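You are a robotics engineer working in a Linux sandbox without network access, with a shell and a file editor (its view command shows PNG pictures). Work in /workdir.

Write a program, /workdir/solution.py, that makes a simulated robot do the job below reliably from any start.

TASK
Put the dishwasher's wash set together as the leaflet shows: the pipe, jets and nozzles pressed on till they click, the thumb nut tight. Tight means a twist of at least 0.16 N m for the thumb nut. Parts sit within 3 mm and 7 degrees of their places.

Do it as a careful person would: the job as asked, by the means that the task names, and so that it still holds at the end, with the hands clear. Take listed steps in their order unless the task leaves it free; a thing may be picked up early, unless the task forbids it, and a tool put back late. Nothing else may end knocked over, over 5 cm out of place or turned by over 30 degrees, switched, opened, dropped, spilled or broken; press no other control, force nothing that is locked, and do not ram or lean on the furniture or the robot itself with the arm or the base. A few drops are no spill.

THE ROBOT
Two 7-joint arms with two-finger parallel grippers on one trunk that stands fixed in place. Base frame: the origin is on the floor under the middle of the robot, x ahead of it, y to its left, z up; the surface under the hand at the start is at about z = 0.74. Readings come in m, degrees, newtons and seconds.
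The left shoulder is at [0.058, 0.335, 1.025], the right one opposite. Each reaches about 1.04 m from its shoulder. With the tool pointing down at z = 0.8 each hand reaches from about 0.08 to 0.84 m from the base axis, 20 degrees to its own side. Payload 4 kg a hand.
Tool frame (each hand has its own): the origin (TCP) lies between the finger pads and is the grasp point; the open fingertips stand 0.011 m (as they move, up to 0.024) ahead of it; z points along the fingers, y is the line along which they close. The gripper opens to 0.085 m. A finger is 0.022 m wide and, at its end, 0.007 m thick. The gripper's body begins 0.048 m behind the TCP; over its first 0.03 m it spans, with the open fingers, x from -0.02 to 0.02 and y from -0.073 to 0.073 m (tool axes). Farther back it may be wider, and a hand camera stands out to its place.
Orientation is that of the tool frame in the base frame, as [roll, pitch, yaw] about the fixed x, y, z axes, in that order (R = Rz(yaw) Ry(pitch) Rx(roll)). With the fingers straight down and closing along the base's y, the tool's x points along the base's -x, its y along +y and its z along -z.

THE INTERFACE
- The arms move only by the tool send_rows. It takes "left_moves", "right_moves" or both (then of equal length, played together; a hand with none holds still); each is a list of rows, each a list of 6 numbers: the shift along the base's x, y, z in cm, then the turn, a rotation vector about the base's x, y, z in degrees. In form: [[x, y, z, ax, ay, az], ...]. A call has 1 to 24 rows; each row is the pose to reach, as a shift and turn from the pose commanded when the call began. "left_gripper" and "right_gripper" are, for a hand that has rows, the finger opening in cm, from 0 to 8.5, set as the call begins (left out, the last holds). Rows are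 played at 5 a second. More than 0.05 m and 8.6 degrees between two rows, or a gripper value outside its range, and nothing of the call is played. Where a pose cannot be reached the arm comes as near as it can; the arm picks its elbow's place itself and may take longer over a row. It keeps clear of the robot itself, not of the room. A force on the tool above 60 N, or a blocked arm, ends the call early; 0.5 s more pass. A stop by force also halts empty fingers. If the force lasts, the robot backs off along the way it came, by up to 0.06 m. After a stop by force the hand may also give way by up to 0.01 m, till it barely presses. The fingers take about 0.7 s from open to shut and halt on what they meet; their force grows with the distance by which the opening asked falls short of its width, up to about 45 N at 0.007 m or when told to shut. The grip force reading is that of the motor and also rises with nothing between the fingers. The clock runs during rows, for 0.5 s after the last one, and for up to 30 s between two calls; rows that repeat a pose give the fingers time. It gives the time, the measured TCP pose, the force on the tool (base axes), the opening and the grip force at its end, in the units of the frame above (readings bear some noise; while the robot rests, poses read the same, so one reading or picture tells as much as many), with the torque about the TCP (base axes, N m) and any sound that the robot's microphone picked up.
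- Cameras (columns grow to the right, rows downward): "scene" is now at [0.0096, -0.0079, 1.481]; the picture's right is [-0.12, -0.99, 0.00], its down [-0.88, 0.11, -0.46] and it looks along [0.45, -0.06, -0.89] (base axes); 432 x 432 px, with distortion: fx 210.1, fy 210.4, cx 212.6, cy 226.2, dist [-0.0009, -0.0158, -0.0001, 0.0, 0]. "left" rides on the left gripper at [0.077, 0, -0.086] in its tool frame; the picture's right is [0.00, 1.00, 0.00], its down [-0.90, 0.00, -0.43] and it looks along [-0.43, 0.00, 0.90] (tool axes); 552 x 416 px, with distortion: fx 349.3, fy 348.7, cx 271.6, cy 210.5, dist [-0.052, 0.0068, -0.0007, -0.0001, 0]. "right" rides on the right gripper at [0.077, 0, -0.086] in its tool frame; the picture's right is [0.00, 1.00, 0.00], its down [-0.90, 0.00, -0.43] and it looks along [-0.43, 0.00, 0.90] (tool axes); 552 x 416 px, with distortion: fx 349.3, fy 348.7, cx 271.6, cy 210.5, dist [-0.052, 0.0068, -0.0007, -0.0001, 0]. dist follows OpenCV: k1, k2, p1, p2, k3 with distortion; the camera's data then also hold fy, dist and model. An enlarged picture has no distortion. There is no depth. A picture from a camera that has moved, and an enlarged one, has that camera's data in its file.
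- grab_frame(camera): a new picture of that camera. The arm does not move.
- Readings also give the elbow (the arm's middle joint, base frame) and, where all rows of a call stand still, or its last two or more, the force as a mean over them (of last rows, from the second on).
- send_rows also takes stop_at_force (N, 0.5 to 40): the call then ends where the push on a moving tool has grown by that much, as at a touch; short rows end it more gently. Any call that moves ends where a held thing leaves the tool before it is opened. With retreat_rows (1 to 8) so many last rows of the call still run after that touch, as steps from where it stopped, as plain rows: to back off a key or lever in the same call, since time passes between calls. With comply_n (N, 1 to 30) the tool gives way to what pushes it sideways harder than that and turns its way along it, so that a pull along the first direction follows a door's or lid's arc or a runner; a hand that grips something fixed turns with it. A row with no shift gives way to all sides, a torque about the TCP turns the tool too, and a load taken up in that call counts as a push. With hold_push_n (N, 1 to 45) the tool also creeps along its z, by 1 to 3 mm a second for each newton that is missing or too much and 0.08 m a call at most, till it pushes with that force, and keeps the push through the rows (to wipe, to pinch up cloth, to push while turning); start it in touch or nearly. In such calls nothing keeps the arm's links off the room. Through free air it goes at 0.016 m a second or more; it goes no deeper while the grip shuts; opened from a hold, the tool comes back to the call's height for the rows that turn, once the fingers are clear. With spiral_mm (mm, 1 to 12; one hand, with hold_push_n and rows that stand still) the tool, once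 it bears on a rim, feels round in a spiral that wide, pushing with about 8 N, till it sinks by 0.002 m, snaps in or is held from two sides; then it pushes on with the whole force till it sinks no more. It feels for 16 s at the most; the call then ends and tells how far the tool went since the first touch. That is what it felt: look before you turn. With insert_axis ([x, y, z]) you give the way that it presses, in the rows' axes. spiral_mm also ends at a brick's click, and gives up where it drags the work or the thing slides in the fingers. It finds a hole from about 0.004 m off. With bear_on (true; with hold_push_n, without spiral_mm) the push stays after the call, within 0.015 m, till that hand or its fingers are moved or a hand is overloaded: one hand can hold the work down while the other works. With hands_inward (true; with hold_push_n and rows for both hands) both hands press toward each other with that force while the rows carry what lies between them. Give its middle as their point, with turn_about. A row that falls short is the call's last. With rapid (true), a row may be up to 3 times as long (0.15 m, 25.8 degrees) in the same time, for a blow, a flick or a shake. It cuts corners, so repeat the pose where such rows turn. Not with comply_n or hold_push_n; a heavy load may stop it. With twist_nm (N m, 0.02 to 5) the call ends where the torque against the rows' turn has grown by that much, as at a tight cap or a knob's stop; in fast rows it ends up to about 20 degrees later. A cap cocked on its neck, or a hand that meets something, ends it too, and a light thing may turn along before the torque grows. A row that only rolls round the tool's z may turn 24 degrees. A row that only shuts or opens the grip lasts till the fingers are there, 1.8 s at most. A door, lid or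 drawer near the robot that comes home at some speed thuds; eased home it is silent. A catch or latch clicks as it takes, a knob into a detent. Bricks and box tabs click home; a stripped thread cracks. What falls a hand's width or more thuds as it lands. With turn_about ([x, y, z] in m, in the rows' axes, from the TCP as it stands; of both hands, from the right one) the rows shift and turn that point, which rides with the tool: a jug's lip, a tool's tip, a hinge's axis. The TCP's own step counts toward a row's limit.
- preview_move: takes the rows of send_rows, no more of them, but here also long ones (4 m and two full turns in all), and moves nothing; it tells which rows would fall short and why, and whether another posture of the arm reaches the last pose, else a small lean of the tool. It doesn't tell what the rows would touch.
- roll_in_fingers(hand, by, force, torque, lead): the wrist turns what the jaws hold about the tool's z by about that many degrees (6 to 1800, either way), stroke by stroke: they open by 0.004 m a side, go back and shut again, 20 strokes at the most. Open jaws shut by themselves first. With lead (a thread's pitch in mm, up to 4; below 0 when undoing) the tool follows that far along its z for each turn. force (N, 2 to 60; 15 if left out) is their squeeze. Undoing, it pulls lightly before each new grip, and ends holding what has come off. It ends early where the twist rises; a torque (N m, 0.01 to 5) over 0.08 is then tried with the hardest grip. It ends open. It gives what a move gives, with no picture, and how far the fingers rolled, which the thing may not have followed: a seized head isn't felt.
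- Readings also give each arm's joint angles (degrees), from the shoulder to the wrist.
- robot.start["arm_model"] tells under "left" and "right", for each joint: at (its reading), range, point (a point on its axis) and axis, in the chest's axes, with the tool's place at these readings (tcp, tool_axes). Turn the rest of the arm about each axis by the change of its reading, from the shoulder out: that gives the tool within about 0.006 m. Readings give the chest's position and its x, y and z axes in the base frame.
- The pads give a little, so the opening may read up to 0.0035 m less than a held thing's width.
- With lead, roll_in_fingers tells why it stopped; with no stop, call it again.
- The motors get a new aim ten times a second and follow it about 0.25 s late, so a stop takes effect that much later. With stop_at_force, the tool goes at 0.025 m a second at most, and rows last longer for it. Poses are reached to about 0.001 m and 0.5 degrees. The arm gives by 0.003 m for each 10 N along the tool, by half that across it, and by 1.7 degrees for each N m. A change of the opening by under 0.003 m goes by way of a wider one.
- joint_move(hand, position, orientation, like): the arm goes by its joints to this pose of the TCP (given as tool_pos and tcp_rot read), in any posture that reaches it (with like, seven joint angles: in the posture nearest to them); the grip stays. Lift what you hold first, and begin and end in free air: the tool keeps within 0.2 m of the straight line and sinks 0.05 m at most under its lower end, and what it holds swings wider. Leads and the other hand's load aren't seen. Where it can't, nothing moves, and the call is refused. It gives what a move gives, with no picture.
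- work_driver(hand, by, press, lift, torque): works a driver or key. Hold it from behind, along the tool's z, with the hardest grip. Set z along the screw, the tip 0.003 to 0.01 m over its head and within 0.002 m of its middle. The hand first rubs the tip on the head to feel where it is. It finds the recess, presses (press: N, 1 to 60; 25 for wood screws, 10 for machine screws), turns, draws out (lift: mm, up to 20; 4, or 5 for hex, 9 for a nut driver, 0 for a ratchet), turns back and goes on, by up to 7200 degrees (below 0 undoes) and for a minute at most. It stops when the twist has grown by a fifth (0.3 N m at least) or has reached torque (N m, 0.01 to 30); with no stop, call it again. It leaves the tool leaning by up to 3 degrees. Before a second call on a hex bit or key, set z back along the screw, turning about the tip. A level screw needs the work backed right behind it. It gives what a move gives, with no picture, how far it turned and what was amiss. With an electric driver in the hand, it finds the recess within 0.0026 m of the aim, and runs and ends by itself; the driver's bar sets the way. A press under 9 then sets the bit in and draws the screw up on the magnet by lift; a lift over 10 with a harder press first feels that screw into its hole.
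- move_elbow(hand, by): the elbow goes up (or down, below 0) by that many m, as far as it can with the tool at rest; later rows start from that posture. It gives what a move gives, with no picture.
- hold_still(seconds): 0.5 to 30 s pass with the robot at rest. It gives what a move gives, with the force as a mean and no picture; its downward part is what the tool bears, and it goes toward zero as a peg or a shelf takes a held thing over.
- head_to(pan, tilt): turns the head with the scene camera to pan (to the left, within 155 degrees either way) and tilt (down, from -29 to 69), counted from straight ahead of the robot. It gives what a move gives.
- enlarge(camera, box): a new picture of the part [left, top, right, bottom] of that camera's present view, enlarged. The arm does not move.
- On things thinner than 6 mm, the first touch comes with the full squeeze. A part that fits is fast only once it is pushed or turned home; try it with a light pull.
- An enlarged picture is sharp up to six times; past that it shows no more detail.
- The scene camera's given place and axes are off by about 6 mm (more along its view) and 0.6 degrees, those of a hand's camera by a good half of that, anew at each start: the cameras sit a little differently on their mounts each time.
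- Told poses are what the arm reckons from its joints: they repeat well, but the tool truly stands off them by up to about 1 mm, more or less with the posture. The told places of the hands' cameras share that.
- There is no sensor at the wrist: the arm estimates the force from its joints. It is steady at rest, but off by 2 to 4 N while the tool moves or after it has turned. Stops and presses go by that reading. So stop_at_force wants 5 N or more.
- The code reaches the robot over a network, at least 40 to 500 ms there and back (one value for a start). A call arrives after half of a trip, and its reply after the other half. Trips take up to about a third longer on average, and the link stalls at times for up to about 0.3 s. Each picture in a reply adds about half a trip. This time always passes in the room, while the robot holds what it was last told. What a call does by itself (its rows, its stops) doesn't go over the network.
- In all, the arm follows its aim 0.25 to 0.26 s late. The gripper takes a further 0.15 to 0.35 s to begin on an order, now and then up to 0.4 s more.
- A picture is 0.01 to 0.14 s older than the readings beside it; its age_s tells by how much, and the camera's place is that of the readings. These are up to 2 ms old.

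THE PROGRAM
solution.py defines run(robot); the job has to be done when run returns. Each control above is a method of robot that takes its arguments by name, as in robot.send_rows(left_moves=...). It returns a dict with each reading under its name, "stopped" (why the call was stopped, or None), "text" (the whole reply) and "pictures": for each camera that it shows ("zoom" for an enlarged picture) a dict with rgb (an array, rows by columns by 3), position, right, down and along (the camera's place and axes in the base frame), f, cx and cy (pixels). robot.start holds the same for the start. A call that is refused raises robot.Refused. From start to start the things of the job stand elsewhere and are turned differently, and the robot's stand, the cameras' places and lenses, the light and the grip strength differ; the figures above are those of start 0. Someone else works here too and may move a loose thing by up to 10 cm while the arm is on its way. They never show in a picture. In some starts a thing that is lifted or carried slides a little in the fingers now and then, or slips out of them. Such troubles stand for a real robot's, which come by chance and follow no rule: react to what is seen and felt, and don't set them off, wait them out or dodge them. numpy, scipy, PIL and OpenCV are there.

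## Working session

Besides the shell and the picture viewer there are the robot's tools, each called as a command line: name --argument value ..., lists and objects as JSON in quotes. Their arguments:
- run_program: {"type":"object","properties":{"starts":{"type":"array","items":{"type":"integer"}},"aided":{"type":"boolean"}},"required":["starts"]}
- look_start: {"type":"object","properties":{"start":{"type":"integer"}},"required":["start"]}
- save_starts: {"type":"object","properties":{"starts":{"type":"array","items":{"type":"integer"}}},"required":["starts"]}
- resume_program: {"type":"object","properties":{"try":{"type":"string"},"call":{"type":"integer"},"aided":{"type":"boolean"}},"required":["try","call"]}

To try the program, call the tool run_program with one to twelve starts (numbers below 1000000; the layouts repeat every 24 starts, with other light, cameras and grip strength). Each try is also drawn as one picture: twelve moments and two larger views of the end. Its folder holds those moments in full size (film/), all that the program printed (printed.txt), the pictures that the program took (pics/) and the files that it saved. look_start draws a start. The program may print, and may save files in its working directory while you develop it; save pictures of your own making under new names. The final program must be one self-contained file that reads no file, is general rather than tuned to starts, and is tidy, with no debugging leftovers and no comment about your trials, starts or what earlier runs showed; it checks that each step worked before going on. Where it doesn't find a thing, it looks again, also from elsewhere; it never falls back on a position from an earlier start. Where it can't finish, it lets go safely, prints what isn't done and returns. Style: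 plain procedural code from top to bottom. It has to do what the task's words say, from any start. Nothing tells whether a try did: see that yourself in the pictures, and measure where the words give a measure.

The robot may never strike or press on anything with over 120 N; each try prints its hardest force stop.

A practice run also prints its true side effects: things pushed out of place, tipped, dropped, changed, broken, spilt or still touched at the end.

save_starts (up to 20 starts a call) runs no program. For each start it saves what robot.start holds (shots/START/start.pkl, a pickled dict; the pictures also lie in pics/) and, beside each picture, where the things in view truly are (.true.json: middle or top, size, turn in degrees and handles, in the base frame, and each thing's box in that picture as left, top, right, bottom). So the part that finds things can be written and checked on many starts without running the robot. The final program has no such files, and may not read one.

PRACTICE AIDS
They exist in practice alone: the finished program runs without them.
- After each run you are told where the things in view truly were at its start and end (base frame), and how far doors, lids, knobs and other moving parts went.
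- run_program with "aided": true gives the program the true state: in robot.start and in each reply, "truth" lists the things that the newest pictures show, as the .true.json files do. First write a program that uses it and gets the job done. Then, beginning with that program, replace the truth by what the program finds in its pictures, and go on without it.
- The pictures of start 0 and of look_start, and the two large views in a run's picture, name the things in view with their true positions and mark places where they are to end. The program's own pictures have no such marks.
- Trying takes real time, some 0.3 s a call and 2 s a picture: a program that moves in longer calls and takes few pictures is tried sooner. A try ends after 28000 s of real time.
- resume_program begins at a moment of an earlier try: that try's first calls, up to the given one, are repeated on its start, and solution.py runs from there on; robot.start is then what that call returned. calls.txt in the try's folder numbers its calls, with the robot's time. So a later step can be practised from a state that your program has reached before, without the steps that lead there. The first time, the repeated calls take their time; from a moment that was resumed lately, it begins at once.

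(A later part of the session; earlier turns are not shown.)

```bash
cd /workdir; cat src/7_handling.py
```

```text
# ---------------------------------------------------------------- measuring parts closely

def fit_part(view, kind, guesses, freedom, solids=()):
    """Like fit_place, for a part whose outline depends on where it is. The light decides which
    edge of a steel hub's bevel shows."""
    place, fits = guesses[len(guesses) // 2], []
    for bevel in (0, 0, 0.4, 0.75) if kind in ARMS else (0, 0):
        outline = in_sight(view, part_outline(view, kind, place, bevel), place, solids)
        place, quality = fit_place(view, outline, guesses, freedom)
        fits.append((place, quality))
    return max(fits[1:], key=lambda fit: fit[1])


def seated_above(height):
    """What stands higher than this on the plate, and so may hide things."""
    return [points[points[:, 2] > height] for points in solids_of([thing for thing in world["things"] if thing["seated"]])]


def solids_held(hand, load):
    return solids_of([dict(kind=load["kind"], place=tool_now(hand) @ load["hold"])])


def fit_with_handle(view, kind, guesses, freedom, solids):
    """Like fit_part, for when a standing basket's handle may point any way."""
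    place, quality = fit_part(view, kind, guesses, freedom, solids)
    if kind == "basket" and not has_fallen(kind, place):
        return fit_part(view, kind, [turn_to_handle(view, place)], freedom, solids)
    return place, quality


def measure_loose(hand, kind, place):
    """The exact place of the loose part that is thought to be here, or None if it doesn't show so."""
    view = take_close_up(hand, middle_of(kind, place), radius_of(kind) + (0.04 if kind in ARMS else 0.025))
    freedom = [0.002, 0.002, 0, 0, 0, 0 if spins_freely(kind, place) else 3]
    if has_fallen(kind, place):
        freedom = np.append(0.002 * np.hypot(*place[:2, :3]), 3 * np.abs(place[2, :3]) * [1, 1, 0])
    seen, quality = fit_with_handle(view, kind, spread_out(place, 0.012, 0.001), freedom, seated_above(middle_of(kind, place)[2] + 0.01))
    dbg("measured", kind, seen, quality)  #dbg
    return seen if quality > 0.7 else None


def measure_held(hand, load):
    """Note how the part sits in the fingers, where it may have slid; tells whether it shows there."""
    tool, kind = tool_now(hand), load["kind"]
    place = tool @ load["hold"]
    view = take_close_up(hand, middle_of(kind, place), radius_of(kind) + 0.02)
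    fits = []
    for slide in range(0, 25, 6):
        guesses = [frame((0, 0, (z - slide) * MM)) @ place @ frame((x * MM, 0, 0)) for z in range(-3, 4) for x in range(-2, 3)]
        fits.append(fit_part(view, kind, guesses, [0.001, 0.0005, 0.001, 0, 2, 0]))
    seen, quality = max(fits, key=lambda fit: fit[1])
    dbg("held", kind, (np.linalg.inv(place) @ seen)[:3, 3] * 1000, turn_between(frame(), np.linalg.inv(place) @ seen)[1], quality)  #dbg
    if quality > 0.55:
        load["hold"] = np.linalg.inv(tool) @ seen
    return quality > 0.55


def note_swing(hand, kind, direction):
    """Note that a spray arm points this way, as this hand's camera sees it."""
    world["swing"][kind] += wrap(heading(direction) - heading(on_plate(hand)[:, 0]) - world["swing"][kind], 180)
    note_seated()


def measure_stud(hand, load, index):
    """The seat of the jet or nozzle that the hand holds above it, or None if its stud doesn't show."""
    kind = load["kind"]
    seat = seat_of(hand, kind, index)
    view = take_close_up(hand, seat[:3, 3], 0.025)
    outline = in_sight(view, stud_outline(view, kind, seat), seat, solids_held(hand, load))
    guesses = [seat @ frame((x * MM, y * MM, 0)) for x in np.arange(-1.5, 1.6, 0.5) for y in np.arange(-14, 14.1, 0.4)]
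    place, quality = fit_place(view, outline, guesses, [0.001, 0.001, 0, 0, 0, 0])
    dbg("stud", len(outline), np.linalg.inv(seat) @ place, quality)  #dbg
    if quality < 0.7 or len(outline) < 60:
        return None
    note_swing(hand, CARRIER[kind], (place - on_plate(hand, SPINDLE))[:, 3])
    return place


def measure_plate(hand, load):
    """Where this hand finds the plate in the arm's present posture, or None if it isn't there."""
    view, plate = take_picture(hand), on_plate(hand)
    solids = seated_above(plate[2, 3] + 0.001) + solids_held(hand, load)
    outline = in_sight(view, plate_outline(), plate, solids)
    place, quality = fit_place(view, outline, [plate], [0.0005, 0.0005, 0.0003, 0, 0, 0.15])
    dbg("plate", len(outline), np.linalg.inv(plate) @ place, quality)  #dbg
    return plate if len(outline) < 20 else place if quality > 0.55 else None


def measure_swing(view, arm):
    """Note how far a spray arm has turned on the spindle; tells whether the view shows that."""
    hand, outline = view["camera"], [bar_outline(arm)[::2]]
    place = seat_of(hand, arm, 0)
    for kind, index in world["done"]:
        if CARRIER.get(kind) == arm:
            seat = seat_of(hand, kind, index)
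            outline.append(moved(np.linalg.inv(place) @ seat, part_outline(view, kind, seat)[::2]))
    seen, _ = fit_place(view, np.vstack(outline), [place @ frame(yaw=yaw) for yaw in np.arange(-90, 90, 0.3)], [0, 0, 0, 0, 0, 1])
    outline = in_sight(view, np.vstack(outline), seen, seated_above(place[2, 3] + 0.04))
    seen, quality = fit_place(view, outline, [seen], [0.0005, 0.0005, 0.0005, 0, 0, 1])
    dbg("swing", arm, len(outline), np.linalg.inv(place) @ seen, quality)  #dbg
    if quality > 0.6:
        note_swing(hand, arm, seen[:, 0])
    return quality > 0.6


def look_at_arms(hand, arms, load=None):
    """Measure the swing of these spray arms from above; tells whether that worked."""
    bring_in(hand)
    points = np.vstack([moved(seat_of(hand, arm, 0), bar_outline(arm)[:, 0]) for arm in arms])
    for yaws in (wrist_roll(hand) / 2 + np.array([-30, 0, 30]), (-120, -60, 60, 120)):
        score, pose = viewpoint(hand, points, 0.28, yaws)
        if score > 0 and travel(hand, pose, None if load else WIDE_OPEN, load):
            view = take_picture(hand)
            if all([measure_swing(view, arm) for arm in arms]):
                return True
    return False


def measure_seated(hand, kind, index):
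    """The place of a part in the frame of its seat, or None if it doesn't show there."""
    seat, entry = seat_of(hand, kind, index), PARTS[kind]["entry"]
    view = take_close_up(hand, middle_of(kind, seat), radius_of(kind) + 0.025 + entry * MM / 3)
    swings = np.arange(-12, 12.1, 0.4) if kind in ARMS or kind in CARRIER else [0]
    heights = np.arange(-10 if kind == "nut" else -2, entry + 3)
    guesses = [about_spindle(hand, swing, z * MM) @ seat
               for z in np.roll(heights, len(heights) // 2 + heights[0]) for swing in swings]
    freedom = [0.0004, 0.001 if kind in CARRIER else 0.0004, 0.002, 0, 0, 0 if spins_freely(kind, seat) else 3]
    hiding = [] if kind == "nut" else seated_above(moved(seat, bounds_of(kind)[:, 1])[:, 2].max() + 0.002)
    place, quality = fit_with_handle(view, kind, guesses, freedom, hiding)
    dbg("seated", kind, (np.linalg.inv(seat) @ place), quality)  #dbg
    if quality < 0.68:
        return None
    if kind in ARMS or kind in CARRIER:
        note_swing(hand, CARRIER.get(kind, kind), place[:, 0] if kind in ARMS else (place - on_plate(hand, SPINDLE))[:, 3])
    return np.linalg.inv(seat_of(hand, kind, index)) @ place


def sits_well(hand, kind, index, offset):
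    """Whether a part that shows at this offset from its seat can stay so; otherwise it counts as loose."""
    if offset is None:
        return False
    if offset[2, 3] < 0.004 and abs(wrap(heading(offset[:, 0]), 180)) < 3.5 and not PARTS[kind].get("clicks"):
        return True
    remember(kind, seat_of(hand, kind, index) @ offset, inspected=True)
    return False


# ---------------------------------------------------------------- searching for a missing part

def look_at(points, distance, side=0):
    """Bring a hand camera to where it sees these points; returns its view, or None."""
    solids = seated_above(points[:, 2].max() + 0.01)
    ways = {hand: viewpoint(hand, points, distance, range(-120, 121, 30), solids=solids, side=side) for hand in SIDE}
    hand = max(ways, key=lambda hand: ways[hand][0] - 0.12 * (hand in world["parked"]) + 0.1 * (hand in world["plate_for"]))
    if ways[hand][0] < 0:
        return None
    bring_in(hand)
    return take_picture(hand) if travel(hand, ways[hand][1], WIDE_OPEN) else None


def inspect(view, kind, middle):
    """Look from two sides at what this view shows here. Tells whether it is the part, and notes how it lies."""
    ray = [back_project(view, project(view, middle), table_height() + z) for z in np.arange(0.005, 0.22, 0.001)]
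    views, close_ups = [with_clues(view, kind)], []
    for side in (1, -1):
        view = look_at(middle + radius_of(kind) * toward(np.arange(0, 360, 30)), 0.25, side)
        if view:
            views.append(with_clues(view, kind))
            middle = middle_of(kind, guess_pose(views, kind, [middle] * 60 + ray))
            close_ups.append(with_clues(take_close_up(view["camera"], middle, 0.13 if kind in ARMS else 0.05), kind))
    place, quality = fit_pose(close_ups, kind, middle) if close_ups else (None, 0)
    dbg("INSPECTED", kind, place, quality)  #dbg
    if quality > 0.62:
        remember(kind, place, inspected=True)
    return quality > 0.62


def search_views(near):
    """Views of the ground around this point, then of the whole table, then of what is still unseen."""
    spots = ground_spots(0.02)
    spots = spots[~over_plate(spots, 0.015) | (spots[:, 2] > table_height() + 0.02)]
    spots = spots[np.argsort(np.linalg.norm((spots - near)[:, :2], axis=1))]
    for side in (0, 1, -1):
        yield look_at(spots[:80], 0.3, side)
    park_both()
    yield scan_table()
    for _ in range(30):
        if len(spots):
            level, ways = np.abs(spots[:, 2] - spots[0, 2]) < 0.01, np.linalg.norm(spots - spots[0], axis=1)
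            view, seen = look_at(spots[level & (ways < 0.14)], 0.33), ways < 0.03
            if view:
                seen |= sample(open_sight(view, seated_above(spots[0, 2] + 0.01), 0.005), project(view, spots)) > 0.5
            spots = spots[~(level & seen)]
            yield view


def search(kind, index, near):
    """Look for a missing part, beginning near this point; tells whether it has fallen into its seat."""
    known, ruled_out = len(of_kind(kind, False)), []
    at_seat = np.linalg.norm((seat_of(None, kind, index)[:3, 3] - near)[:2]) < 0.04
    dbg("SEARCH", kind, near)  #dbg
    for count, view in enumerate(search_views(near)):
        if view is None:
            continue
        if at_seat and count < 3 and sits_well(view["camera"], kind, index, measure_seated(view["camera"], kind, index)):
            return True
        if len(of_kind(kind, False)) <= known:
            note_parts(view)
        while len(of_kind(kind, False)) <= known and len(ruled_out) < 3 + count:
            score, middle = spot_stray(with_clues(view, kind), kind, ruled_out)
            dbg("stray", view["camera"], score, middle)  #dbg
            if score < 0.35:
                break
            ruled_out.append(middle)
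            inspect(view, kind, middle)
        if len(of_kind(kind, False)) > known:
            break
    return False


# ---------------------------------------------------------------- handling parts

def holds(hand, width):
    return abs(reading(hand, "finger_gap") - width + 0.001) < 0.0035


def height_above(hand, pose):
    return reading(hand, "tool_pos")[2] - pose[2]


def grip_at(hand, pose, width, above=None):
    """Bring the open hand from above to this pose and shut it; tells whether it holds that width."""
    above = raised(pose, 0.75 * height_above(hand, pose)) if above is None else above
    way = straight(aim_of(hand), above) + straight(above, pose)
    if not send(hand, way, width + FINGER_PLAY, stop_at_force=12)["stopped"]:
        set_gap(hand, 0)
    dbg("gripped", (tool_now(hand)[:3, 3] - pose[:3]) * 1000, reading(hand, "finger_gap") * 1000, reading(hand, "wrist_force"))  #dbg
    return holds(hand, width)


def let_go(hand, width, rise):
    set_gap(hand, width + FINGER_PLAY)
    glide(hand, raised(aim_of(hand), rise))


def aim_grip(plan):
    """Look closely at the part below the hand; returns its place and the pose that grips it, or None."""
    hand, kind, thing = plan["hand"], plan["kind"], plan["thing"]
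    expected, view = thing["place"], take_picture(hand)
    if not thing["inspected"]:
        note_parts(view)
        thing = nearest_loose(kind, expected, 0.02)
        if thing is None:
            return None
    place = measure_loose(hand, kind, thing["place"])
    if place is None and not thing["inspected"]:
        forget(thing)
        inspect(view, kind, middle_of(kind, thing["place"]))
        return None
    place = expected if place is None else place
    turn = 0 if spins_freely(kind, expected) else wrap(heading(place[:, 1]) - heading(expected[:, 1]), 180)
    change = frame(middle_of(kind, place) * [1, 1, 0], turn) @ frame(middle_of(kind, expected) * [-1, -1, 0])
    pose = pose_of(change @ tool_frame(plan["pick"]))
    room = clearance(hand, [pose], plan["width"] + FINGER_PLAY, loose_site(kind, expected, obstacles(thing))["points"])
    thing["place"] = change @ expected
    if abs(turn) > 8 or strain(hand, pose) > 1.05 or room < 0.002:
        return None
    forget(thing)
    return change @ plan["source"]["place"], pose


def take_hold(plan):
    """Go to the part and grip it; returns the load, or None."""
    hand, kind, width, source = plan["hand"], plan["kind"], plan["width"], plan["source"]
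    bring_in(hand)
    found = travel(hand, withdrawn(plan["pick"], source, HOVER), min(WIDE_OPEN, width + 0.04)) and aim_grip(plan)
    if not found:
        return None
    place, pose = found
    if not grip_at(hand, pose, width, withdrawn(pose, source, 0.75 * HOVER)):
        set_gap(hand, min(WIDE_OPEN, max(width + FINGER_PLAY, reading(hand, "finger_gap") + FINGER_PLAY / 2)))
        glide(hand, withdrawn(pose, source, HOVER))
        world["setbacks"].append((hand, pose))
        return None
    if spins_freely(kind, place):
        place = frame(place[:3, 3], pose[3], lean_of(place))
    load = dict(kind=kind, width=width, hold=np.linalg.inv(tool_now(hand)) @ place)
    load["hold"][1, 3] = 0
    return load


def pose_for(load, place, near):
    """The hand's pose, close to the planned one, that brings its load to this place."""
    grip = np.linalg.inv(load["hold"])
    spin = wrap(near[3] - pose_of(place @ grip)[3])
    spin = spin if spins_freely(load["kind"], place) else 180 * round(spin / 180)
    pose = pose_of(place @ frame(yaw=spin) @ grip)
    pose[:3] += (place - tool_frame(pose) @ load["hold"])[:3, 3]
    return pose


def carry(hand, load, pose):
    """Take the load to a pose through free air; tells whether it got there."""
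    return holds(hand, load["width"]) and travel(hand, pose, load=load) and holds(hand, load["width"])


def set_down(hand, load, site, near):
    """Put the load down at this site; tells whether it got there."""
    pose = pose_for(load, site["place"], near)
    pose = raised(pose, lift_needed(pose, load["width"], site["floor"]))
    if not carry(hand, load, withdrawn(pose, site, HOVER)):
        return False
    glide(hand, raised(pose, -0.0005), stop_at_force=8)
    arrived = holds(hand, load["width"])
    set_gap(hand, load["width"] + FINGER_PLAY)
    glide(hand, withdrawn(pose, site, HOVER))
    if arrived:
        remember(load["kind"], site["place"])
    return arrived


def put_back(plan, load):
    """Set the load down where it was taken or, failing that, on what lies below it."""
    hand, width = plan["hand"], load["width"]
    for _ in range(2):
        if holds(hand, width):
            set_down(hand, load, plan["source"], plan["pick"])
    if holds(hand, width):
        glide(hand, raised(aim_of(hand), TABLE_Z - aim_of(hand)[2]), stop_at_force=8)
        let_go(hand, width, HOVER)


def drag(plan, load):
    hand = plan["hand"]
    glide(hand, aim_of(hand) + [*(plan["target"]["place"] - plan["source"]["place"])[:3, 3], 0, 0], stop_at_force=12)
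    remember(load["kind"], squared_up(load["kind"], tool_now(hand) @ load["hold"]))
    let_go(hand, load["width"], HOVER)


def push_home(hand, kind, goal, drop, attempt):
    """Lower the held part into its seat, feeling round if it lands on a rim; tells whether it went in."""
    clicks, entry = PARTS[kind].get("clicks"), PARTS[kind]["entry"] * MM

    def went_in(reply):
        dbg("pushed", (reading(hand, "tool_pos") - goal[:3]) * 1000, "drop", drop * 1000, reply.get("heard"))  #dbg
        if clicks:
            return any(sound in str(reply.get("heard")) for sound in ("snap", "click"))
        return height_above(hand, goal) < drop + max(0.003, entry / 4)

    above, bottom = raised(goal, entry + 0.008), raised(goal, -0.02 if clicks else drop - 0.001)
    way = [*straight(aim_of(hand), above), above, *straight(above, bottom)]
    if went_in(send(hand, way, stop_at_force=13 + attempt if clicks else 9)):
        return True
    if kind in CARRIER or reading(hand, "finger_gap") < 0.003:
        return False
    return went_in(send(hand, [aim_of(hand)] * 2, hold_push_n=14 if clicks else 9, spiral_mm=3, insert_axis=[0, 0, -1]))


def put_on(plan, load, index):
    """Carry the part to its seat and push it home; the hand keeps hold of it."""
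    hand, kind, rise, looked = plan["hand"], load["kind"], plan["target"]["rise"], False
    for attempt, aside in enumerate([0, 0, 0, 0.8, -0.8, 1.5, -1.5] if kind in CARRIER else [0, 1, -1]):
        hover = raised(pose_for(load, seat_of(hand, kind, index), plan["put"]), rise)
        if kind in CARRIER:
            hover[:3] -= toward(hover[3]) * (0.002 + rise * np.tan(np.radians(max(0, hover[4]))))
        if not (carry(hand, load, hover) and measure_held(hand, load)):
            return False
        if kind in CARRIER:
            seat = measure_stud(hand, load, index)
            if seat is None and not looked:
                looked = look_at_arms(hand, [CARRIER[kind]], load)
                continue
            seat, looked = seat_of(hand, kind, index) if seat is None else seat, False
        else:
            plate = measure_plate(hand, load)
            if plate is None:
                world["plate_for"].clear()
                return False
            seat = plate @ np.linalg.inv(on_plate(hand)) @ seat_of(hand, kind, index)
        if push_home(hand, kind, pose_for(load, frame(aside * MM * toward(hover[3])) @ seat, hover), plan["drop"], attempt):
            return True
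        glide(hand, raised(aim_of(hand), hover[2] - aim_of(hand)[2]))
    world["setbacks"].append((hand, plan["put"]))
    return False


def leave_seated(plan, load, index):
    """Let go of the part and tell whether it sits in its seat; one that hangs on its way down is pushed on."""
    hand, kind = plan["hand"], load["kind"]
    home = pose_for(load, seat_of(hand, kind, index), aim_of(hand))
    if kind in CARRIER:
        glide(hand, raised(aim_of(hand), home[2] - aim_of(hand)[2]))
    for pushes_left in (2, 1, 0):
        let_go(hand, load["width"], max(0.05, plan["target"]["rise"]) - height_above(hand, home))
        offset = measure_seated(hand, kind, index)
        if PARTS[kind].get("clicks"):
            return True
        if offset is None or offset[2, 3] < 0.004 or not pushes_left:
            break
        if grip_at(hand, raised(home, max(offset[2, 3], plan["drop"])), load["width"]):
            send(hand, [aim_of(hand)] * 2, hold_push_n=9, spiral_mm=2, insert_axis=[0, 0, -1])
    return sits_well(hand, kind, index, offset)


def turn_arms(goals):
    """Turn the spray arms to these angles on the plate; returns how far the worst is then off."""
    for attempt in range(10):
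        hand = min(world["plate_for"], key=lambda hand: np.linalg.norm(SHOULDER[hand] - world["plate"][:3, 3]) + 0.1 * (hand in world["parked"]))
        seen = look_at_arms(hand, list(goals)[::-1])
        turns = {kind: wrap(goals[arm] - world["swing"][arm], 180) for kind, arm in CARRIER.items() if arm in goals}
        dbg("STRAIGHTEN", *turns.values())  #dbg
        steps = [(kind, np.clip(turns[kind], -most, most)) for most in (60, 30, 12) for kind in turns
                 if seen and abs(turns[kind]) > 0.7 + 0.1 * attempt]
        plan, by = next(((plan, by) for kind, by in steps for plan in [plan_swing(kind, by)] if plan), (None, 0))
        if plan is None:
            break
        hand, width = plan["hand"], plan["width"]
        bring_in(hand)
        if travel(hand, raised(plan["pick"], 0.04), width + FINGER_PLAY):
            if grip_at(hand, plan["pick"], width):
                swing_hand(hand, by, 2, stop_at_force=12)
            let_go(hand, width, 0.04)
    return max(map(abs, turns.values()))


def stroke_left(hand, first, sweep):
    return sweep / 2 + wrap(aim_of(hand)[3] - first[3] + sweep / 2)


def turn_nut(hand, first, sweep):
    """One stroke with the nut in the fingers. Tells whether the nut stood firm: it stopped the hand
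    with the full twist three times running, or its corners forced the fingers apart."""
    narrowest, stops = reading(hand, "finger_gap"), 0
    while stops or stroke_left(hand, first, sweep) > 3:
        by, step = (8, 1.2) if stops else (stroke_left(hand, first, sweep), 7.6)
        stopped = swing_hand(hand, -by, step, by * (NUT_PITCH / 360 + 0.0007 / sweep), twist_nm=NUT_TWIST)["stopped"]
        stops = stops + 1 if stopped else 0
        narrowest = min(narrowest, reading(hand, "finger_gap"))
        if stopped and "torque" not in stopped:
            break
        if stops == 3 or reading(hand, "finger_gap") > narrowest + 0.0007:
            return True
    return False


def tighten_nut():
    """Screw the nut down stroke by stroke; tells whether it is all the way down and tight."""
    plan = plan_strokes()
    dbg("strokes", *(plan or {}).values())  #dbg
    if plan is None:
        return False
    hand, first, sweep = plan["hand"], plan["first"], plan["sweep"]
    width, lead = PARTS["nut"]["grip"][0] * MM, sweep / 360 * NUT_PITCH
    bring_in(hand)
    if not travel(hand, raised(first, 0.04), width + FINGER_PLAY):
        return False
    height, tight = 0.0, False
    for _ in range(int(2 * NUT_TRAVEL / lead)):
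        if not grip_at(hand, raised(first, height), width):
            break
        tight = turn_nut(hand, first, sweep)
        set_gap(hand, width + FINGER_PLAY)
        offset = measure_seated(hand, "nut", 0)
        height = max(height - lead if offset is None else offset[2, 3], -NUT_TRAVEL)
        if tight:
            break
        swing_hand(hand, sweep - stroke_left(hand, first, sweep))
        trim_aim(hand)
    dbg("NUT", tight, height * 1000)  #dbg
    let_go(hand, width, 0.04)
    return tight and height < 0.0025 - NUT_TRAVEL
```

```bash
cd /workdir; cat src/8_job.py src/9_debug.py; cat dev/build.py dev/ed.py
```

```text
# ---------------------------------------------------------------- the job

def begin(robot):
    world.clear()
    world.update(robot=robot, reading=robot.start, things=[], done=[], setbacks=[], parked=set(), plate_for={}, swing=dict(ARMS),
                 correction={camera: np.zeros(9) for camera in ("scene", *SIDE)})
    world["aim"] = {hand: tool_now(hand) for hand in SIDE}


def make_room(kind):
    """Swing the spray arms away from a part that lies beneath them; tells whether there is one."""
    arms = [arm for arm in ARMS if (arm, 0) in world["done"]]
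    for thing in of_kind(kind, False):
        spot = moved(np.linalg.inv(on_plate(None, SPINDLE)), middle_of(kind, thing["place"]))
        if arms and np.hypot(*spot[:2]) < 0.22:
            turn_arms({arm: heading(spot) + 90 for arm in arms})
            return True
    return False


def carry_out(plan, index):
    """Make the planned move. Returns whether the part is now in its seat, and where it last was."""
    hand, load = plan["hand"], take_hold(plan)
    if load is None:
        return False, plan["source"]["place"][:3, 3]
    seated = False
    if plan["purpose"] == "drag":
        drag(plan, load)
    else:
        glide(hand, withdrawn(aim_of(hand), plan["source"], HOVER))
        if plan["purpose"] == "relay":
            set_down(hand, load, plan["target"], plan["put"])
        else:
            seated = put_on(plan, load, index) and leave_seated(plan, load, index)
    put_back(plan, load)
    if reading(hand, "finger_gap") < load["width"]:
        dbg("DROPPED", plan["kind"], pose_of(tool_now(hand)))  #dbg
        command("hold_still", seconds=2)
    return seated, (tool_now(hand) @ load["hold"])[:3, 3]


def mount(kind, index):
    """Bring a part of this kind into its seat; tells whether it sits there."""
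    last, hopeless = world["plate"][:3, 3] + [0.1, 0, 0], 0
    world["setbacks"].clear()
    for _ in range(14):
        if not world["plate_for"] and not survey():
            return False
        if len(of_kind(kind, False)) < world["needed"][kind] and search(kind, index, last):
            return True
        plan = plan_step(kind, index)
        if plan is None:
            hopeless += 1
            world["setbacks"].clear()
            if hopeless == 3:
                return False
            if hopeless == 2 or not make_room(kind):
                world["things"] = [thing for thing in world["things"] if thing["seated"] or thing["kind"] != kind]
            continue
        dbg("plan", plan["hand"], plan["purpose"], plan["cost"], plan["width"], plan["pick"], plan["put"], plan["drop"], "aslant" * plan["source"]["aslant"])  #dbg
        seated, last = carry_out(plan, index)
        if seated:
            return True
    return False


def assemble():
    """Do the job in the leaflet's order; returns what isn't done."""
    if not survey():
        return "nothing is assembled, because the sump plate wasn't found"
    for kind, index in STEPS:
        dbg_state((kind, index))  #dbg
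        if not mount(kind, index):
            return "these parts are not on: " + ", ".join(step[0] for step in STEPS if step not in world["done"])
        world["done"].append((kind, index))
        note_seated()
    dbg_state("tighten")  #dbg
    if not (tighten_nut() or tighten_nut()):
        return "the thumb nut is not tight"
    dbg_state("straighten")  #dbg
    if turn_arms(ARMS) > 7:
        return "the spray arms don't point as the leaflet shows"
    return None


def run(robot):
    begin(robot)
    undone = assemble()
    print("Not done: " + undone if undone else "The wash set is assembled.")
    park_both()
    dbg_state("end")  #dbg
# ---- development only
import pickle, time, os, traceback
DBG = dict(n=0, k=0, out=".", quiet=False, notes=[], log=None)
def fmt(v):
    if isinstance(v, np.ndarray) and v.shape == (4, 4):
        return "<%.1f %.1f %.1f y%.1f t%.1f>" % (*(v[:3, 3] * 1000), heading(v[:, 0]), np.degrees(np.arccos(np.clip(v[2, 2], -1, 1))))
    if isinstance(v, np.ndarray) and v.shape == (5,):
        return "[%.1f %.1f %.1f y%.0f t%.0f]" % (*(v[:3] * 1000), wrap(v[3]), v[4])
    if isinstance(v, np.ndarray) and v.ndim: return "(" + " ".join(fmt(x) for x in v) + ")"
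    if isinstance(v, (float, np.floating, np.ndarray)): return "%.3g" % round(float(v), 4)
    return str(v)
def dbg(*a):
    if not DBG["quiet"]:
        with open(DBG["out"] + "/log.txt", "a") as f: print("%d %.0f" % (DBG["n"], world["reading"]["t"]), *map(fmt, a), file=f)
def dbg_call(name, arguments, reply):
    DBG["n"] += 1
    if DBG["log"] is None: DBG["log"] = open("calls.pkl", "wb"); pickle.dump(world["robot"].start, DBG["log"])
    if DBG["log"]:
        r = dict(reply); r["pictures"] = {k: dict(p, rgb=cv2.imencode(".png", p["rgb"])[1].tobytes()) for k, p in (reply.get("pictures") or {}).items()}
        pickle.dump((name, arguments, r), DBG["log"]); DBG["log"].flush()
    if "left_tool_pos" in reply:
        known = ('tool_pos', 'tcp_rot', 'wrist_force', 'torque', 'finger_gap', 'finger_force', 'joint angles', 'elbow', 'chest position', 'chest axes', 'head pan, tilt', 'mean force')
        extra = [l[:110] for l in reply["text"].split("\n") if l and not l.split(":")[0].endswith(known) and not l.startswith("t:") and "joints allow" not in l and "mean force" not in l]
        opts = {k: v for k, v in arguments.items() if not k.endswith(("moves", "gripper"))}
        h = arguments.get("hand") or ("left" if "left_moves" in arguments else "right")
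        if extra or opts:
            dbg("   >", name if name != "send_rows" else "", opts, pose_of(tool_now(h)), "F", reading(h, "wrist_force"), "T", reading(h, "torque"), "gap", reading(h, "finger_gap") * 1000, *extra)
def dbg_save(im, tag):
    DBG["k"] += 1
    if not DBG["quiet"]: cv2.imwrite("%s/d%03d_%03d_%s.jpg" % (DBG["out"], DBG["n"], DBG["k"], tag), im[..., ::-1], [1, 88])
def dbg_dots(im, uv, col):
    for u, v in uv:
        if abs(u) < 5e3 and abs(v) < 5e3: cv2.circle(im, (int(u * 16), int(v * 16)), 14, col, -1, cv2.LINE_AA, 4)
def dbg_fit(views, segs, ok):
    i = 0
    tag = [f.name for f in traceback.extract_stack() if f.name not in ("dbg_fit", "fit_edges", "fit_place", "<listcomp>", "<genexpr>")][-1]
    for v, s in zip(views, segs):
        im = v["rgb"].copy(); k = ok[i:i + len(s)]; i += len(s)
        dbg_dots(im, s[k, 0], (0, 255, 255)); dbg_dots(im, s[~k, 0], (255, 0, 255)); dbg_save(im, tag)
def dbg_note(kind, score, place):
    if place is not None: DBG["notes"].append("%s %.2f (%.0f %.0f)" % (kind, score, *(place[:2, 3] * 1000)))
def dbg_things(view):
    dbg("seen", view["camera"], "; ".join(DBG["notes"])); DBG["notes"] = []
    im = (view["rgb"] * (.6 + .4 * open_sight(view)[..., None])).astype(np.uint8)
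    for t in world["things"]:
        for s in solids_of([t]):
            s = s[(s - view["frame"][:3, 3]) @ view["frame"][:3, 2] > 0.02]
            if len(s) > 2: cv2.polylines(im, [cv2.convexHull(np.clip(project(view, s), -9999, 9999).round().astype(np.int32))], True, (255, 0, 255), 1)
        u = project(view, t["place"][:3, 3])
        if abs(u).max() < 3000: cv2.putText(im, t["kind"], (int(u[0]) + 12, int(u[1])), 0, .4, (255, 255, 255), 1)
    dbg_save(im, "things")
def dbg_state(tag):
    dbg("=====", tag)
    if DBG["log"]: pickle.dump({k: v for k, v in world.items() if k not in ("robot", "reading")}, open("state%03d.pkl" % DBG["n"], "wb"))
def resume(robot):
    import base64
    import zlib
    state, pictures = pickle.loads(zlib.decompress(base64.b64decode(STATE)))
    robot.start["pictures"] = pictures
    begin(robot)
    world.update(state)
    if isinstance(world["table"], tuple): world["table"] = world["table"][0]
# build.py final | dev [extra.py ...] [state=runs/x/stateNNN.pkl]
import glob,sys,base64
mode=sys.argv[1]
s=''.join(open(p).read() for p in sorted(glob.glob('/workdir/src/[1-8]_*.py')))
if mode=='final':
    s='\n'.join(l for l in s.split('\n') if not l.rstrip().endswith('#dbg')).rstrip()+'\n';assert 'dbg' not in s.lower()
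else:
    s+='\n'+open('/workdir/src/9_debug.py').read()
    for a in sys.argv[2:]:
        if a.startswith('state='): 
            import pickle,zlib,os
            pics=pickle.load(open(os.path.dirname(a[6:])+'/calls.pkl','rb'))['pictures']
            s+='\nSTATE=%r\n'%base64.b64encode(zlib.compress(pickle.dumps((pickle.load(open(a[6:],'rb')),{k:dict(p,rgb=p['rgb']*0) for k,p in pics.items()}))))
        else: s+='\n'+open(a).read()
compile(s,'solution.py','exec');open('/workdir/solution.py','w').write(s);print(len(s.split('\n')),'lines')
import glob
def rep(old,new,count=1):
    hits=[p for p in sorted(glob.glob('/workdir/src/*.py')) if old in open(p).read()]
    n=sum(open(p).read().count(old) for p in hits)
    assert n>=1 and (count is None or n==count),(n,old[:80])
    for p in hits:
        s=open(p).read().replace(old,new);open(p,'w').write(s)
def setfn(name,code):
    import re
    for p in sorted(glob.glob('/workdir/src/*.py')):
        s=open(p).read();m=re.search(r'^def %s\(.*?(?=^\S|\Z)'%name,s,re.S|re.M)
        if m:
            open(p,'w').write(s[:m.start()]+(code.strip('\n')+'\n\n\n' if code.strip() else '')+s[m.end():]);return
    assert 0,name
```

```bash
cd /workdir; cat src/6_planning.py src/5_survey.py
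```

```text
# ---------------------------------------------------------------- planning grips
# A grip is (cost, width, tool frame in the part's frame).

def tilted_grips(ways, tilts):
    """Grips from above; a way is (cost, width, distance from the axis, height of the fingertips, yaw)."""
    result = []
    for cost, width, x, height, yaw in ways:
        for tilt in tilts:
            sine, cosine = np.sin(np.radians(abs(tilt))), np.cos(np.radians(tilt))
            aside = 6 * np.clip(tilt / 30, -1, 1)
            contact = tool_frame([x * MM, 0, (height + (11 - abs(aside)) * sine + 4 * cosine) * MM, yaw, tilt])
            tool = contact @ frame((aside * MM, 0, 4 * MM - fingertip(width * MM)))
            result.append((cost + abs(tilt) / 22, width * MM, tool))
    return result


def carrying_grips(kind, tilts=TILTS):
    width, height = PARTS[kind]["grip"]
    ways = [(0, width, 0, height, 0)]
    if kind == "basket":
        ways += [(2, 55, 0, 31, yaw) for yaw in range(0, 180, 20)]
    if kind in ARMS:
        ways += [(0.8, width, 0, height, side * PARTS[kind]["slant"]) for side in (-1, 1)]
        ways += [(cost + 0.7, width, 0, height + 6, yaw) for cost, *_, yaw in ways]
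    return tilted_grips(ways, tilts)


def dragging_grips(kind):
    """Grips on a spray arm's bar; lifted by one of these, the arm would swing down."""
    length, near, far, top = PARTS[kind]["bar"]
    ways = [(0, 2.2 * np.interp(abs(x), [26, length], [near, far]), x, top - 10, 0) for x in (-135, -95, -35, 35, 95, 135)]
    return tilted_grips(ways, TILTS)


def turning_grips(kind, lean, new_lean):
    """Grips by which a fallen part can be brought to a new lean: across its widest piece, or by its ends."""
    points, width = np.vstack(body_of(kind)), 2 * radius_of(kind)
    waist = points[np.hypot(*points.T[:2]) > 0.49 * width, 2]
    shifts = (0, -0.016, 0.016) if np.ptp(waist) > 0.04 else (0,)
    contacts = []
    for tilt in range(TILT_RANGE[0], TILT_RANGE[1] + 1, 6):
        for side in (-1, 1):
            if TILT_RANGE[0] <= round(tilt + side * (lean - new_lean)) <= TILT_RANGE[1]:
                contacts += [(abs(tilt) / 40 + 30 * abs(shift), width, tool_frame([0, 0, waist.mean() + shift, 0, tilt + side * lean]))
                             for shift in shifts]
            if round(lean) == new_lean == 90:
                ends = np.linalg.inv(resting_place(kind, 90)) @ tool_frame([0, 0, width / 2, 90 * side, tilt])
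                contacts.append((abs(tilt) / 40 + 1, points[:, 2].max(), ends))
    return [(cost, width, contact @ frame((0, 0, 5 * MM - fingertip(width)))) for cost, width, contact in contacts]


def seat_of(hand, kind, index):
    if kind in CARRIER:
        near, far = PARTS[CARRIER[kind]]["studs"]
        stud = frame(((-near, near, -far, far)[index] * MM, 0, 0))
        return on_plate(hand, SPINDLE, PARTS[kind]["seat"], world["swing"][CARRIER[kind]]) @ stud
    xy = HOLES[index] if kind == "basket" else SOCKET if kind == "pipe" else SPINDLE
    return on_plate(hand, xy, PARTS[kind]["seat"], world["swing"].get(kind, 0))


def note_seated():
    """Put the seated parts where the plate and the swing of the arms have them now."""
    world["things"] = [thing for thing in world["things"] if not thing["seated"] or thing["kind"] not in PARTS]
    for kind, index in world["done"]:
        remember(kind, seat_of(None, kind, index), True)
    world["needed"] = {kind: sum(step[0] == kind for step in STEPS if step not in world["done"]) for kind in PARTS}


def loose_site(kind, place, points, aslant=False):
    """A site is where a part is taken or put: its place, the height of the ground and the obstacles
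    above that, how far the hand withdraws from there (straight up, or aslant along its fingers),
    and the heights from which the part may be let go."""
    floor = lowest_of(kind, place)
    return dict(place=place, floor=floor, points=points[points[:, 2] > floor + 0.002], rise=HOVER, aslant=aslant,
                drops=[0.0], options={})


def seat_site(kind, index):
    carrier = of_kind(CARRIER[kind], True)[0] if kind in CARRIER else None
    entry, slides = PARTS[kind]["entry"], not PARTS[kind].get("clicks") and kind != "nut"
    return dict(place=seat_of(None, kind, index), floor=0, points=obstacles(carrier), rise=(entry + 25) * MM,
                aslant=False, drops=np.arange(0, 0.36 * entry if slides else 1, 4) * MM, options={})


def withdrawn(pose, site, way):
    return pose - [*(way * tool_frame(pose)[:3, 2]), 0, 0] if site["aslant"] else raised(pose, way)


def lift_needed(poses, width, floor):
    """How much higher the hand has to be than these poses, to stay off the ground."""
    x, _, z = corners(hand_boxes(width)).reshape(-1, 3).T
    tilts = np.radians(poses[..., 4:])
    return np.maximum(0, floor + 0.0012 - poses[..., 2] - (x * np.sin(tilts) - z * np.cos(tilts)).min(-1))


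def within_reach(hand, kind, site, width, grip):
    """The poses for this grip at this site that the arm can take, as (cost, pose)."""
    spins = range(0, 360, 15 if spins_freely(kind, site["place"]) else 180)
    poses = np.array([pose_of(site["place"] @ frame(yaw=spin) @ grip) for spin in spins])
    lifts = lift_needed(poses, width, site["floor"])
    poses[:, 2] += lifts
    efforts = np.maximum(strain(hand, poses), strain(hand, np.array([withdrawn(pose, site, site["rise"]) for pose in poses])))
    return [(cost + 60 * lift, pose) for cost, pose, lift in zip(efforts, poses, lifts)
            if cost < 1 and lift < 0.009 and TILT_RANGE[0] <= round(pose[4]) <= TILT_RANGE[1]]


def with_room(hand, kind, site, width, grip):
    """Those of the poses within reach where the hand has room, as (cost, pose, drop)."""
    key, gap = (hand, grip.tobytes()), width + FINGER_PLAY
    if key not in site["options"]:
        site["options"][key] = []
        for cost, pose in within_reach(hand, kind, site, width, grip):
            drop = next((z for z in site["drops"] if clearance(hand, [raised(pose, z)], gap, site["points"]) > 0.003), None)
            if drop is not None:
                room = clearance(hand, [withdrawn(pose, site, way) for way in np.linspace(drop, site["rise"], 4)], gap, site["points"])
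                cost += 1.5 * max(0, 1 - room.min() / 0.012) + 1 - room.mean() / AMPLE_ROOM
                if room.min() > 0.003:
                    site["options"][key].append((cost, pose, drop))
    return site["options"][key]


def plan_move(kind, source, target, grips):
    """The easiest way for one hand to take a part from one site to the other, or None."""
    best = dict(cost=np.inf)
    for grip_cost, width, grip in sorted(grips, key=lambda grip: grip[0]):
        for hand in SIDE:
            base = grip_cost + 0.2 * (hand in world["parked"])
            if base >= best["cost"]:
                continue
            picks = with_room(hand, kind, source, width, grip)
            puts = with_room(hand, kind, target, width, grip) if picks else []
            rolls = [[to_polar(hand, option[1])[3] for option in options] for options in (picks, puts)]
            for (pick_cost, pick, _), pick_roll in zip(picks, rolls[0]):
                for (put_cost, put, drop), put_roll in zip(puts, rolls[1]):
                    cost = base + pick_cost + put_cost + (abs(pick_roll - wrist_roll(hand)) + abs(put_roll - pick_roll)) / 600
                    if cost < best["cost"]:
                        best = dict(cost=cost, hand=hand, width=width, pick=pick, put=put, drop=drop)
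    return dict(best, kind=kind, source=source, target=target, purpose="seat") if "hand" in best else None


def cheapest(plans):
    return min(filter(None, plans), key=lambda plan: plan["cost"], default=None)


def free_places(kind, lean, points, near, far):
    """Free places on the table that suit the hand nearer to each of two points, the best first."""
    spots = table_spots(0.04, 0.12 if lean else 0.06)
    spots[:, 2] = table_height()
    cost = 0.3 * np.linalg.norm(spots - near, axis=1)
    for point in (near, far):
        shoulder = min(SHOULDER.values(), key=lambda shoulder: np.linalg.norm(shoulder - point))
        cost += 10 * (np.linalg.norm((spots - shoulder)[:, :2], axis=1) - 0.5) ** 2
    rest = resting_place(kind, lean)
    shape = moved(rest, np.vstack(SOLIDS[kind]))
    column = np.array([(shape.min(0) - [0.015, 0.015, 0], shape.max(0) + [0.015, 0.015, 0.3])])
    for spot in spots[np.argsort(cost)]:
        for yaw in (0,) if spins_freely(kind, rest) else range(0, 360 if lean else 180, 30):
            place = frame(spot, yaw)
            if over_table(moved(place, corners(column)), 0.005).all() and box_distance(points, place, column) == AMPLE_ROOM:
                yield place @ rest


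def plan_relay(kind, source, seat, points, lean=0):
    """A move to a place on the table from where the part can be seated or, if it is to lean there, stood up."""
    fallen, here = has_fallen(kind, source["place"]), source["place"][:3, 3]
    grips = turning_grips(kind, lean_of(source["place"]), lean) if fallen else carrying_grips(kind, TILTS + STEEP_TILTS)
    grips, plans = [grip for grip in grips if any(with_room(hand, kind, source, *grip[1:]) for hand in SIDE)], []
    for _, place in zip(range(150 if grips else 0), free_places(kind, lean, points, here, here if fallen else seat["place"][:3, 3])):
        stop = loose_site(kind, place, points)
        first = plan_move(kind, source, stop, grips)
        if first and lean:
            next_lean = nearest_rest(kind, 90) if lean > 90 else 0
            onward = loose_site(kind, at_rest(kind, place, next_lean), points)
            second = plan_move(kind, stop, onward, turning_grips(kind, lean, next_lean))
        else:
            second = first and plan_move(kind, stop, stop if fallen else seat, carrying_grips(kind))
        if second:
            plans.append(dict(first, cost=first["cost"] + second["cost"], purpose="relay"))
            if len(plans) == 6:
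                break
    return cheapest(plans)


def plan_drag(kind, source, points):
    """A short way along the table, for a spray arm that lies too close to something to be lifted."""
    for way in (0.025, 0.05, 0.08):
        plans = []
        for direction in heading(source["place"][:, 0]) + np.arange(0, 360, 45):
            places = [frame(share * way * toward(direction)) @ source["place"] for share in np.linspace(0, 1, 6)]
            rooms = [box_distance(points, place, bounds_of(kind)) for place in places]
            stop = loose_site(kind, places[-1], points)
            borne = (over_plate if source["floor"] > table_height() + 0.02 else over_table)(places[-1][:3, 3], 0.01)
            onward = borne and min(rooms) >= min(rooms[0], 0.006) and plan_move(kind, stop, stop, carrying_grips(kind))
            plan = onward and plan_move(kind, source, stop, dragging_grips(kind))
            plans.append(plan and dict(plan, cost=plan["cost"] + onward["cost"], purpose="drag"))
        if any(plans):
            return cheapest(plans)
    return None


def plan_detour(thing, seat):
    """A move that brings a fallen or awkwardly placed part closer to where it can be seated from."""
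    kind, place, points = thing["kind"], thing["place"], obstacles(thing)
    leans = {0, nearest_rest(kind, 90), nearest_rest(kind, max(90, lean_of(place)))} if has_fallen(kind, place) else {0}
    choices = [(place, lean) for lean in sorted(leans)]
    if lean_of(place) > 1 and kind not in ("basket", "pipe", *ARMS):
        choices.append((at_rest(kind, place, 0), 0))  # Small parts can be picked out from any side.
    for taken_for, lean in choices:
        for aslant in (False, True):
            plan = plan_relay(kind, loose_site(kind, taken_for, points, aslant), seat, points, lean)
            if plan:
                return plan
    return plan_drag(kind, loose_site(kind, place, points), points) if kind in ARMS else None


def plan_step(kind, index):
    """Choose a loose part for this seat and plan its next move; returns None if there is none."""
    seat = seat_site(kind, index)
    things = sorted(of_kind(kind, False), key=lambda thing: np.linalg.norm((thing["place"] - seat["place"])[:2, 3]))
    for thing in things:
        source = loose_site(kind, thing["place"], obstacles(thing))
        plan = not has_fallen(kind, thing["place"]) and plan_move(kind, source, seat, carrying_grips(kind))
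        if plan:
            return dict(plan, thing=thing)
    for thing in things:
        plan = plan_detour(thing, seat)
        if plan:
            return dict(plan, thing=thing)
    return None


def plan_swing(kind, by):
    """A grip on an outer jet or nozzle, or on its bare stud, by which their arm can be turned this far."""
    plans = []
    for index in (2, 3):
        place, grips = seat_of(None, kind, index), carrying_grips(kind)
        if (kind, index) not in world["done"]:
            grips = tilted_grips([(0, 2 * PARTS[CARRIER[kind]]["stud"][0], 0, 2, 0)], TILTS)
        points = obstacles(*of_kind(kind, True), *of_kind(CARRIER[kind], True))
        plan = plan_move(kind, *[loose_site(kind, place, points)] * 2, grips)
        if plan:
            way = [pose_of(about_spindle(None, turn) @ tool_frame(plan["pick"])) for turn in np.linspace(0, by, 6)]
            way = np.array(way + [raised(way[-1], 0.04)])
            if strain(plan["hand"], way).max() < 1 and clearance(plan["hand"], way, plan["width"] + FINGER_PLAY, points).min() > 0.003:
                plans.append(plan)
    return cheapest(plans)


def plan_strokes():
    """The hand, the first pose and the sweep of the longest strokes that turn the nut, or None."""
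    points, plans = obstacles(*of_kind("nut", True)), []
    for hand in SIDE:
        for cost, width, grip in carrying_grips("nut"):
            poses = np.array([pose_of(seat_of(hand, "nut", 0) @ frame(yaw=-yaw) @ grip) for yaw in range(0, 360, 5)])
            effort = np.maximum(strain(hand, poses), strain(hand, raised(poses, 0.04)))
            effort += clearance(hand, poses, width + FINGER_PLAY, points) < 0.003
            for sweep in (45, 90, 135, 180):
                worst = np.max([np.roll(effort, -i) for i in range(sweep // 5 + 3)], axis=0)
                if worst.min() < 0.9:
                    plans.append(dict(cost=cost + 2 * worst.min() + 300 / sweep + (hand in world["parked"]),
                                      hand=hand, first=poses[worst.argmin()], sweep=sweep))
    return cheapest(plans)


# ---------------------------------------------------------------- surveying and measuring

def viewpoint(hand, points, distance, yaws, tilts=(-10, 5, 20, 35, 48), solids=(), side=0):
    """A score and the pose from which the hand camera sees these points best: from above or, with
    a side of 1 or -1, aslant from the left or the right."""
    target, polar = points.mean(0), []
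    for yaw in heading(target - SHOULDER[hand]) + np.array(yaws):
        for tilt in tilts:
            for way in (distance, distance + 0.06):
                camera = hand_view(hand, tool_frame([0, 0, 0, yaw, tilt]))["frame"]
                polar.append(to_polar(hand, np.array([*(target - moved(camera, (0, -0.15 * way, way))), yaw, tilt])))
    poses = from_polar(hand, polar, 0.7)
    poses = poses[strain(hand, poses) < 0.9]
    best, things = (-1.0, None), obstacles()
    for pose in poses:
        view = hand_view(hand, tool_frame(pose))
        ray = view["frame"][:3, 3] - target
        score = sample(open_sight(view, solids), project(view, points)).mean()
        score -= 0.05 * strain(hand, pose) + 0.3 * (1 - unit(ray)[2]) + abs(np.linalg.norm(ray) - distance)
        score += 0.2 * side * unit(ray) @ toward(heading(target) + 90)
        if score > best[0] and clearance(hand, [pose], WIDE_OPEN, things)[0] > 0.025:
            best = score, pose
    return best


def calibrate(hand):
    """Look at the plate from several sides to learn where it is and how the hand camera sits."""
    bring_in(hand)
    turn = np.sign(wrist_roll(hand)) or 1
    views = []
    for yaw, tilts, end in [(115, (-10, 5), 1), (40, (30, 42), -1), (-40, (15, 30, 42), 1), (-115, (-10, 5), -1)]:
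        points = moved(world["plate"], plate_outline()[:, 0] * [0.7, 1, 1] + [0.06 * end, 0, 0])
        score, pose = viewpoint(hand, points, 0.33, turn * yaw + np.array([-20, 0, 20]), tilts)
        dbg("view", hand, score, pose)  #dbg
        if score > 0 and travel(hand, pose, WIDE_OPEN):
            views.append(take_picture(hand))
    if not views:
        return views
    fits = [fit_place(view, in_sight(view, plate_outline(), world["plate"]), spread_out(world["plate"], 0.03, 0.002),
                      [0.003, 0.003, 0.004, 0, 0, 1]) for view in views]
    plate = max(fits, key=lambda fit: fit[1])[0]
    plate[:3, 3] = [*np.median([place[:2, 3] for place, _ in fits], axis=0), TABLE_Z + PLATE_HEIGHT]
    outlines = [in_sight(view, plate_outline(), plate) for view in views]

    def segments(x):
        return [project(corrected(view, x[4:]), moved(plate @ frame(x[:3], x[3]), outline)) for view, outline in zip(views, outlines)]

    spread = [0.005, 0.005, 0.001, 1] + [0.004, 0.004, 0.006] + [0.5] * 3 + [0.1] * 3
    x, quality = fit_edges(views, segments, spread, [12, 8, 5, 3, 2, 1.5, 1.5])
    dbg("calibrated", hand, len(views), "q", quality, plate @ frame(x[:3], x[3]), x[4:7] * 1000, x[7:], [round(f[1], 2) for f in fits])  #dbg
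    if quality > 0.6:
        world["correction"][hand], world["plate_for"][hand] = x[4:], plate @ frame(x[:3], x[3])
    return [corrected(view) for view in views]


def correct_head_camera(view, seen):
    """Correct the head camera, which saw the plate at this place, by where the plate truly is."""
    start = world["correction"]["scene"] + np.pad((world["plate"] - seen)[:3, 3] @ view["frame"][:3, :3], (0, 6))
    outline = moved(world["plate"], in_sight(view, plate_outline(), seen))
    x, quality = fit_edges([view], lambda x: [project(corrected(view, start + x), outline)],
                           [0.012] * 3 + [0.7] * 3 + [0] * 3, [6, 4, 2, 1.5, 1.5])
    dbg("head", quality, (start + x)[:3] * 1000, x[3:6])  #dbg
    world["correction"]["scene"] = start + x if quality > 0.6 else start
    return corrected(view)


def face_table():
    """Turn the head to the middle of the table, searching for it if need be."""
    for pan in (None, 0, 60, -60):
        if pan is not None:
            command("head_to", pan=pan, tilt=50)
        world["table"] = find_table(take_picture("scene"))
        if world["table"] is not None:
            command("head_to", pan=float(heading(world["table"][:, 3])), tilt=54)
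            return True
    return False


def note_fixtures(view, masks):
    world["things"] = []
    remember("plate", world["plate"], True)
    leaflet = find_leaflet(view, masks)
    if leaflet is not None:
        remember("leaflet", leaflet, True)
    note_seated()


def survey():
    """Find the table, the plate, the leaflet and the parts, and calibrate all three cameras."""
    for _ in range(3):
        if not face_table():
            continue
        world["parked"].clear()
        park_both()
        view = scan_table()
        masks = colour_masks(view)
        seen = find_plate(view, masks)
        if seen is None:
            continue
        world["plate"] = seen
        note_fixtures(view, masks)
        far, near = sorted(SIDE, key=lambda hand: -np.linalg.norm(SHOULDER[hand] - seen[:3, 3]))
        views = calibrate(far) + calibrate(near)
        if near in world["plate_for"]:
            world["plate"] = world["plate_for"][near]
            view = correct_head_camera(view, seen)
            note_fixtures(view, masks)
            for view in [view, *views]:
                note_parts(view)
            return True
    return False
```

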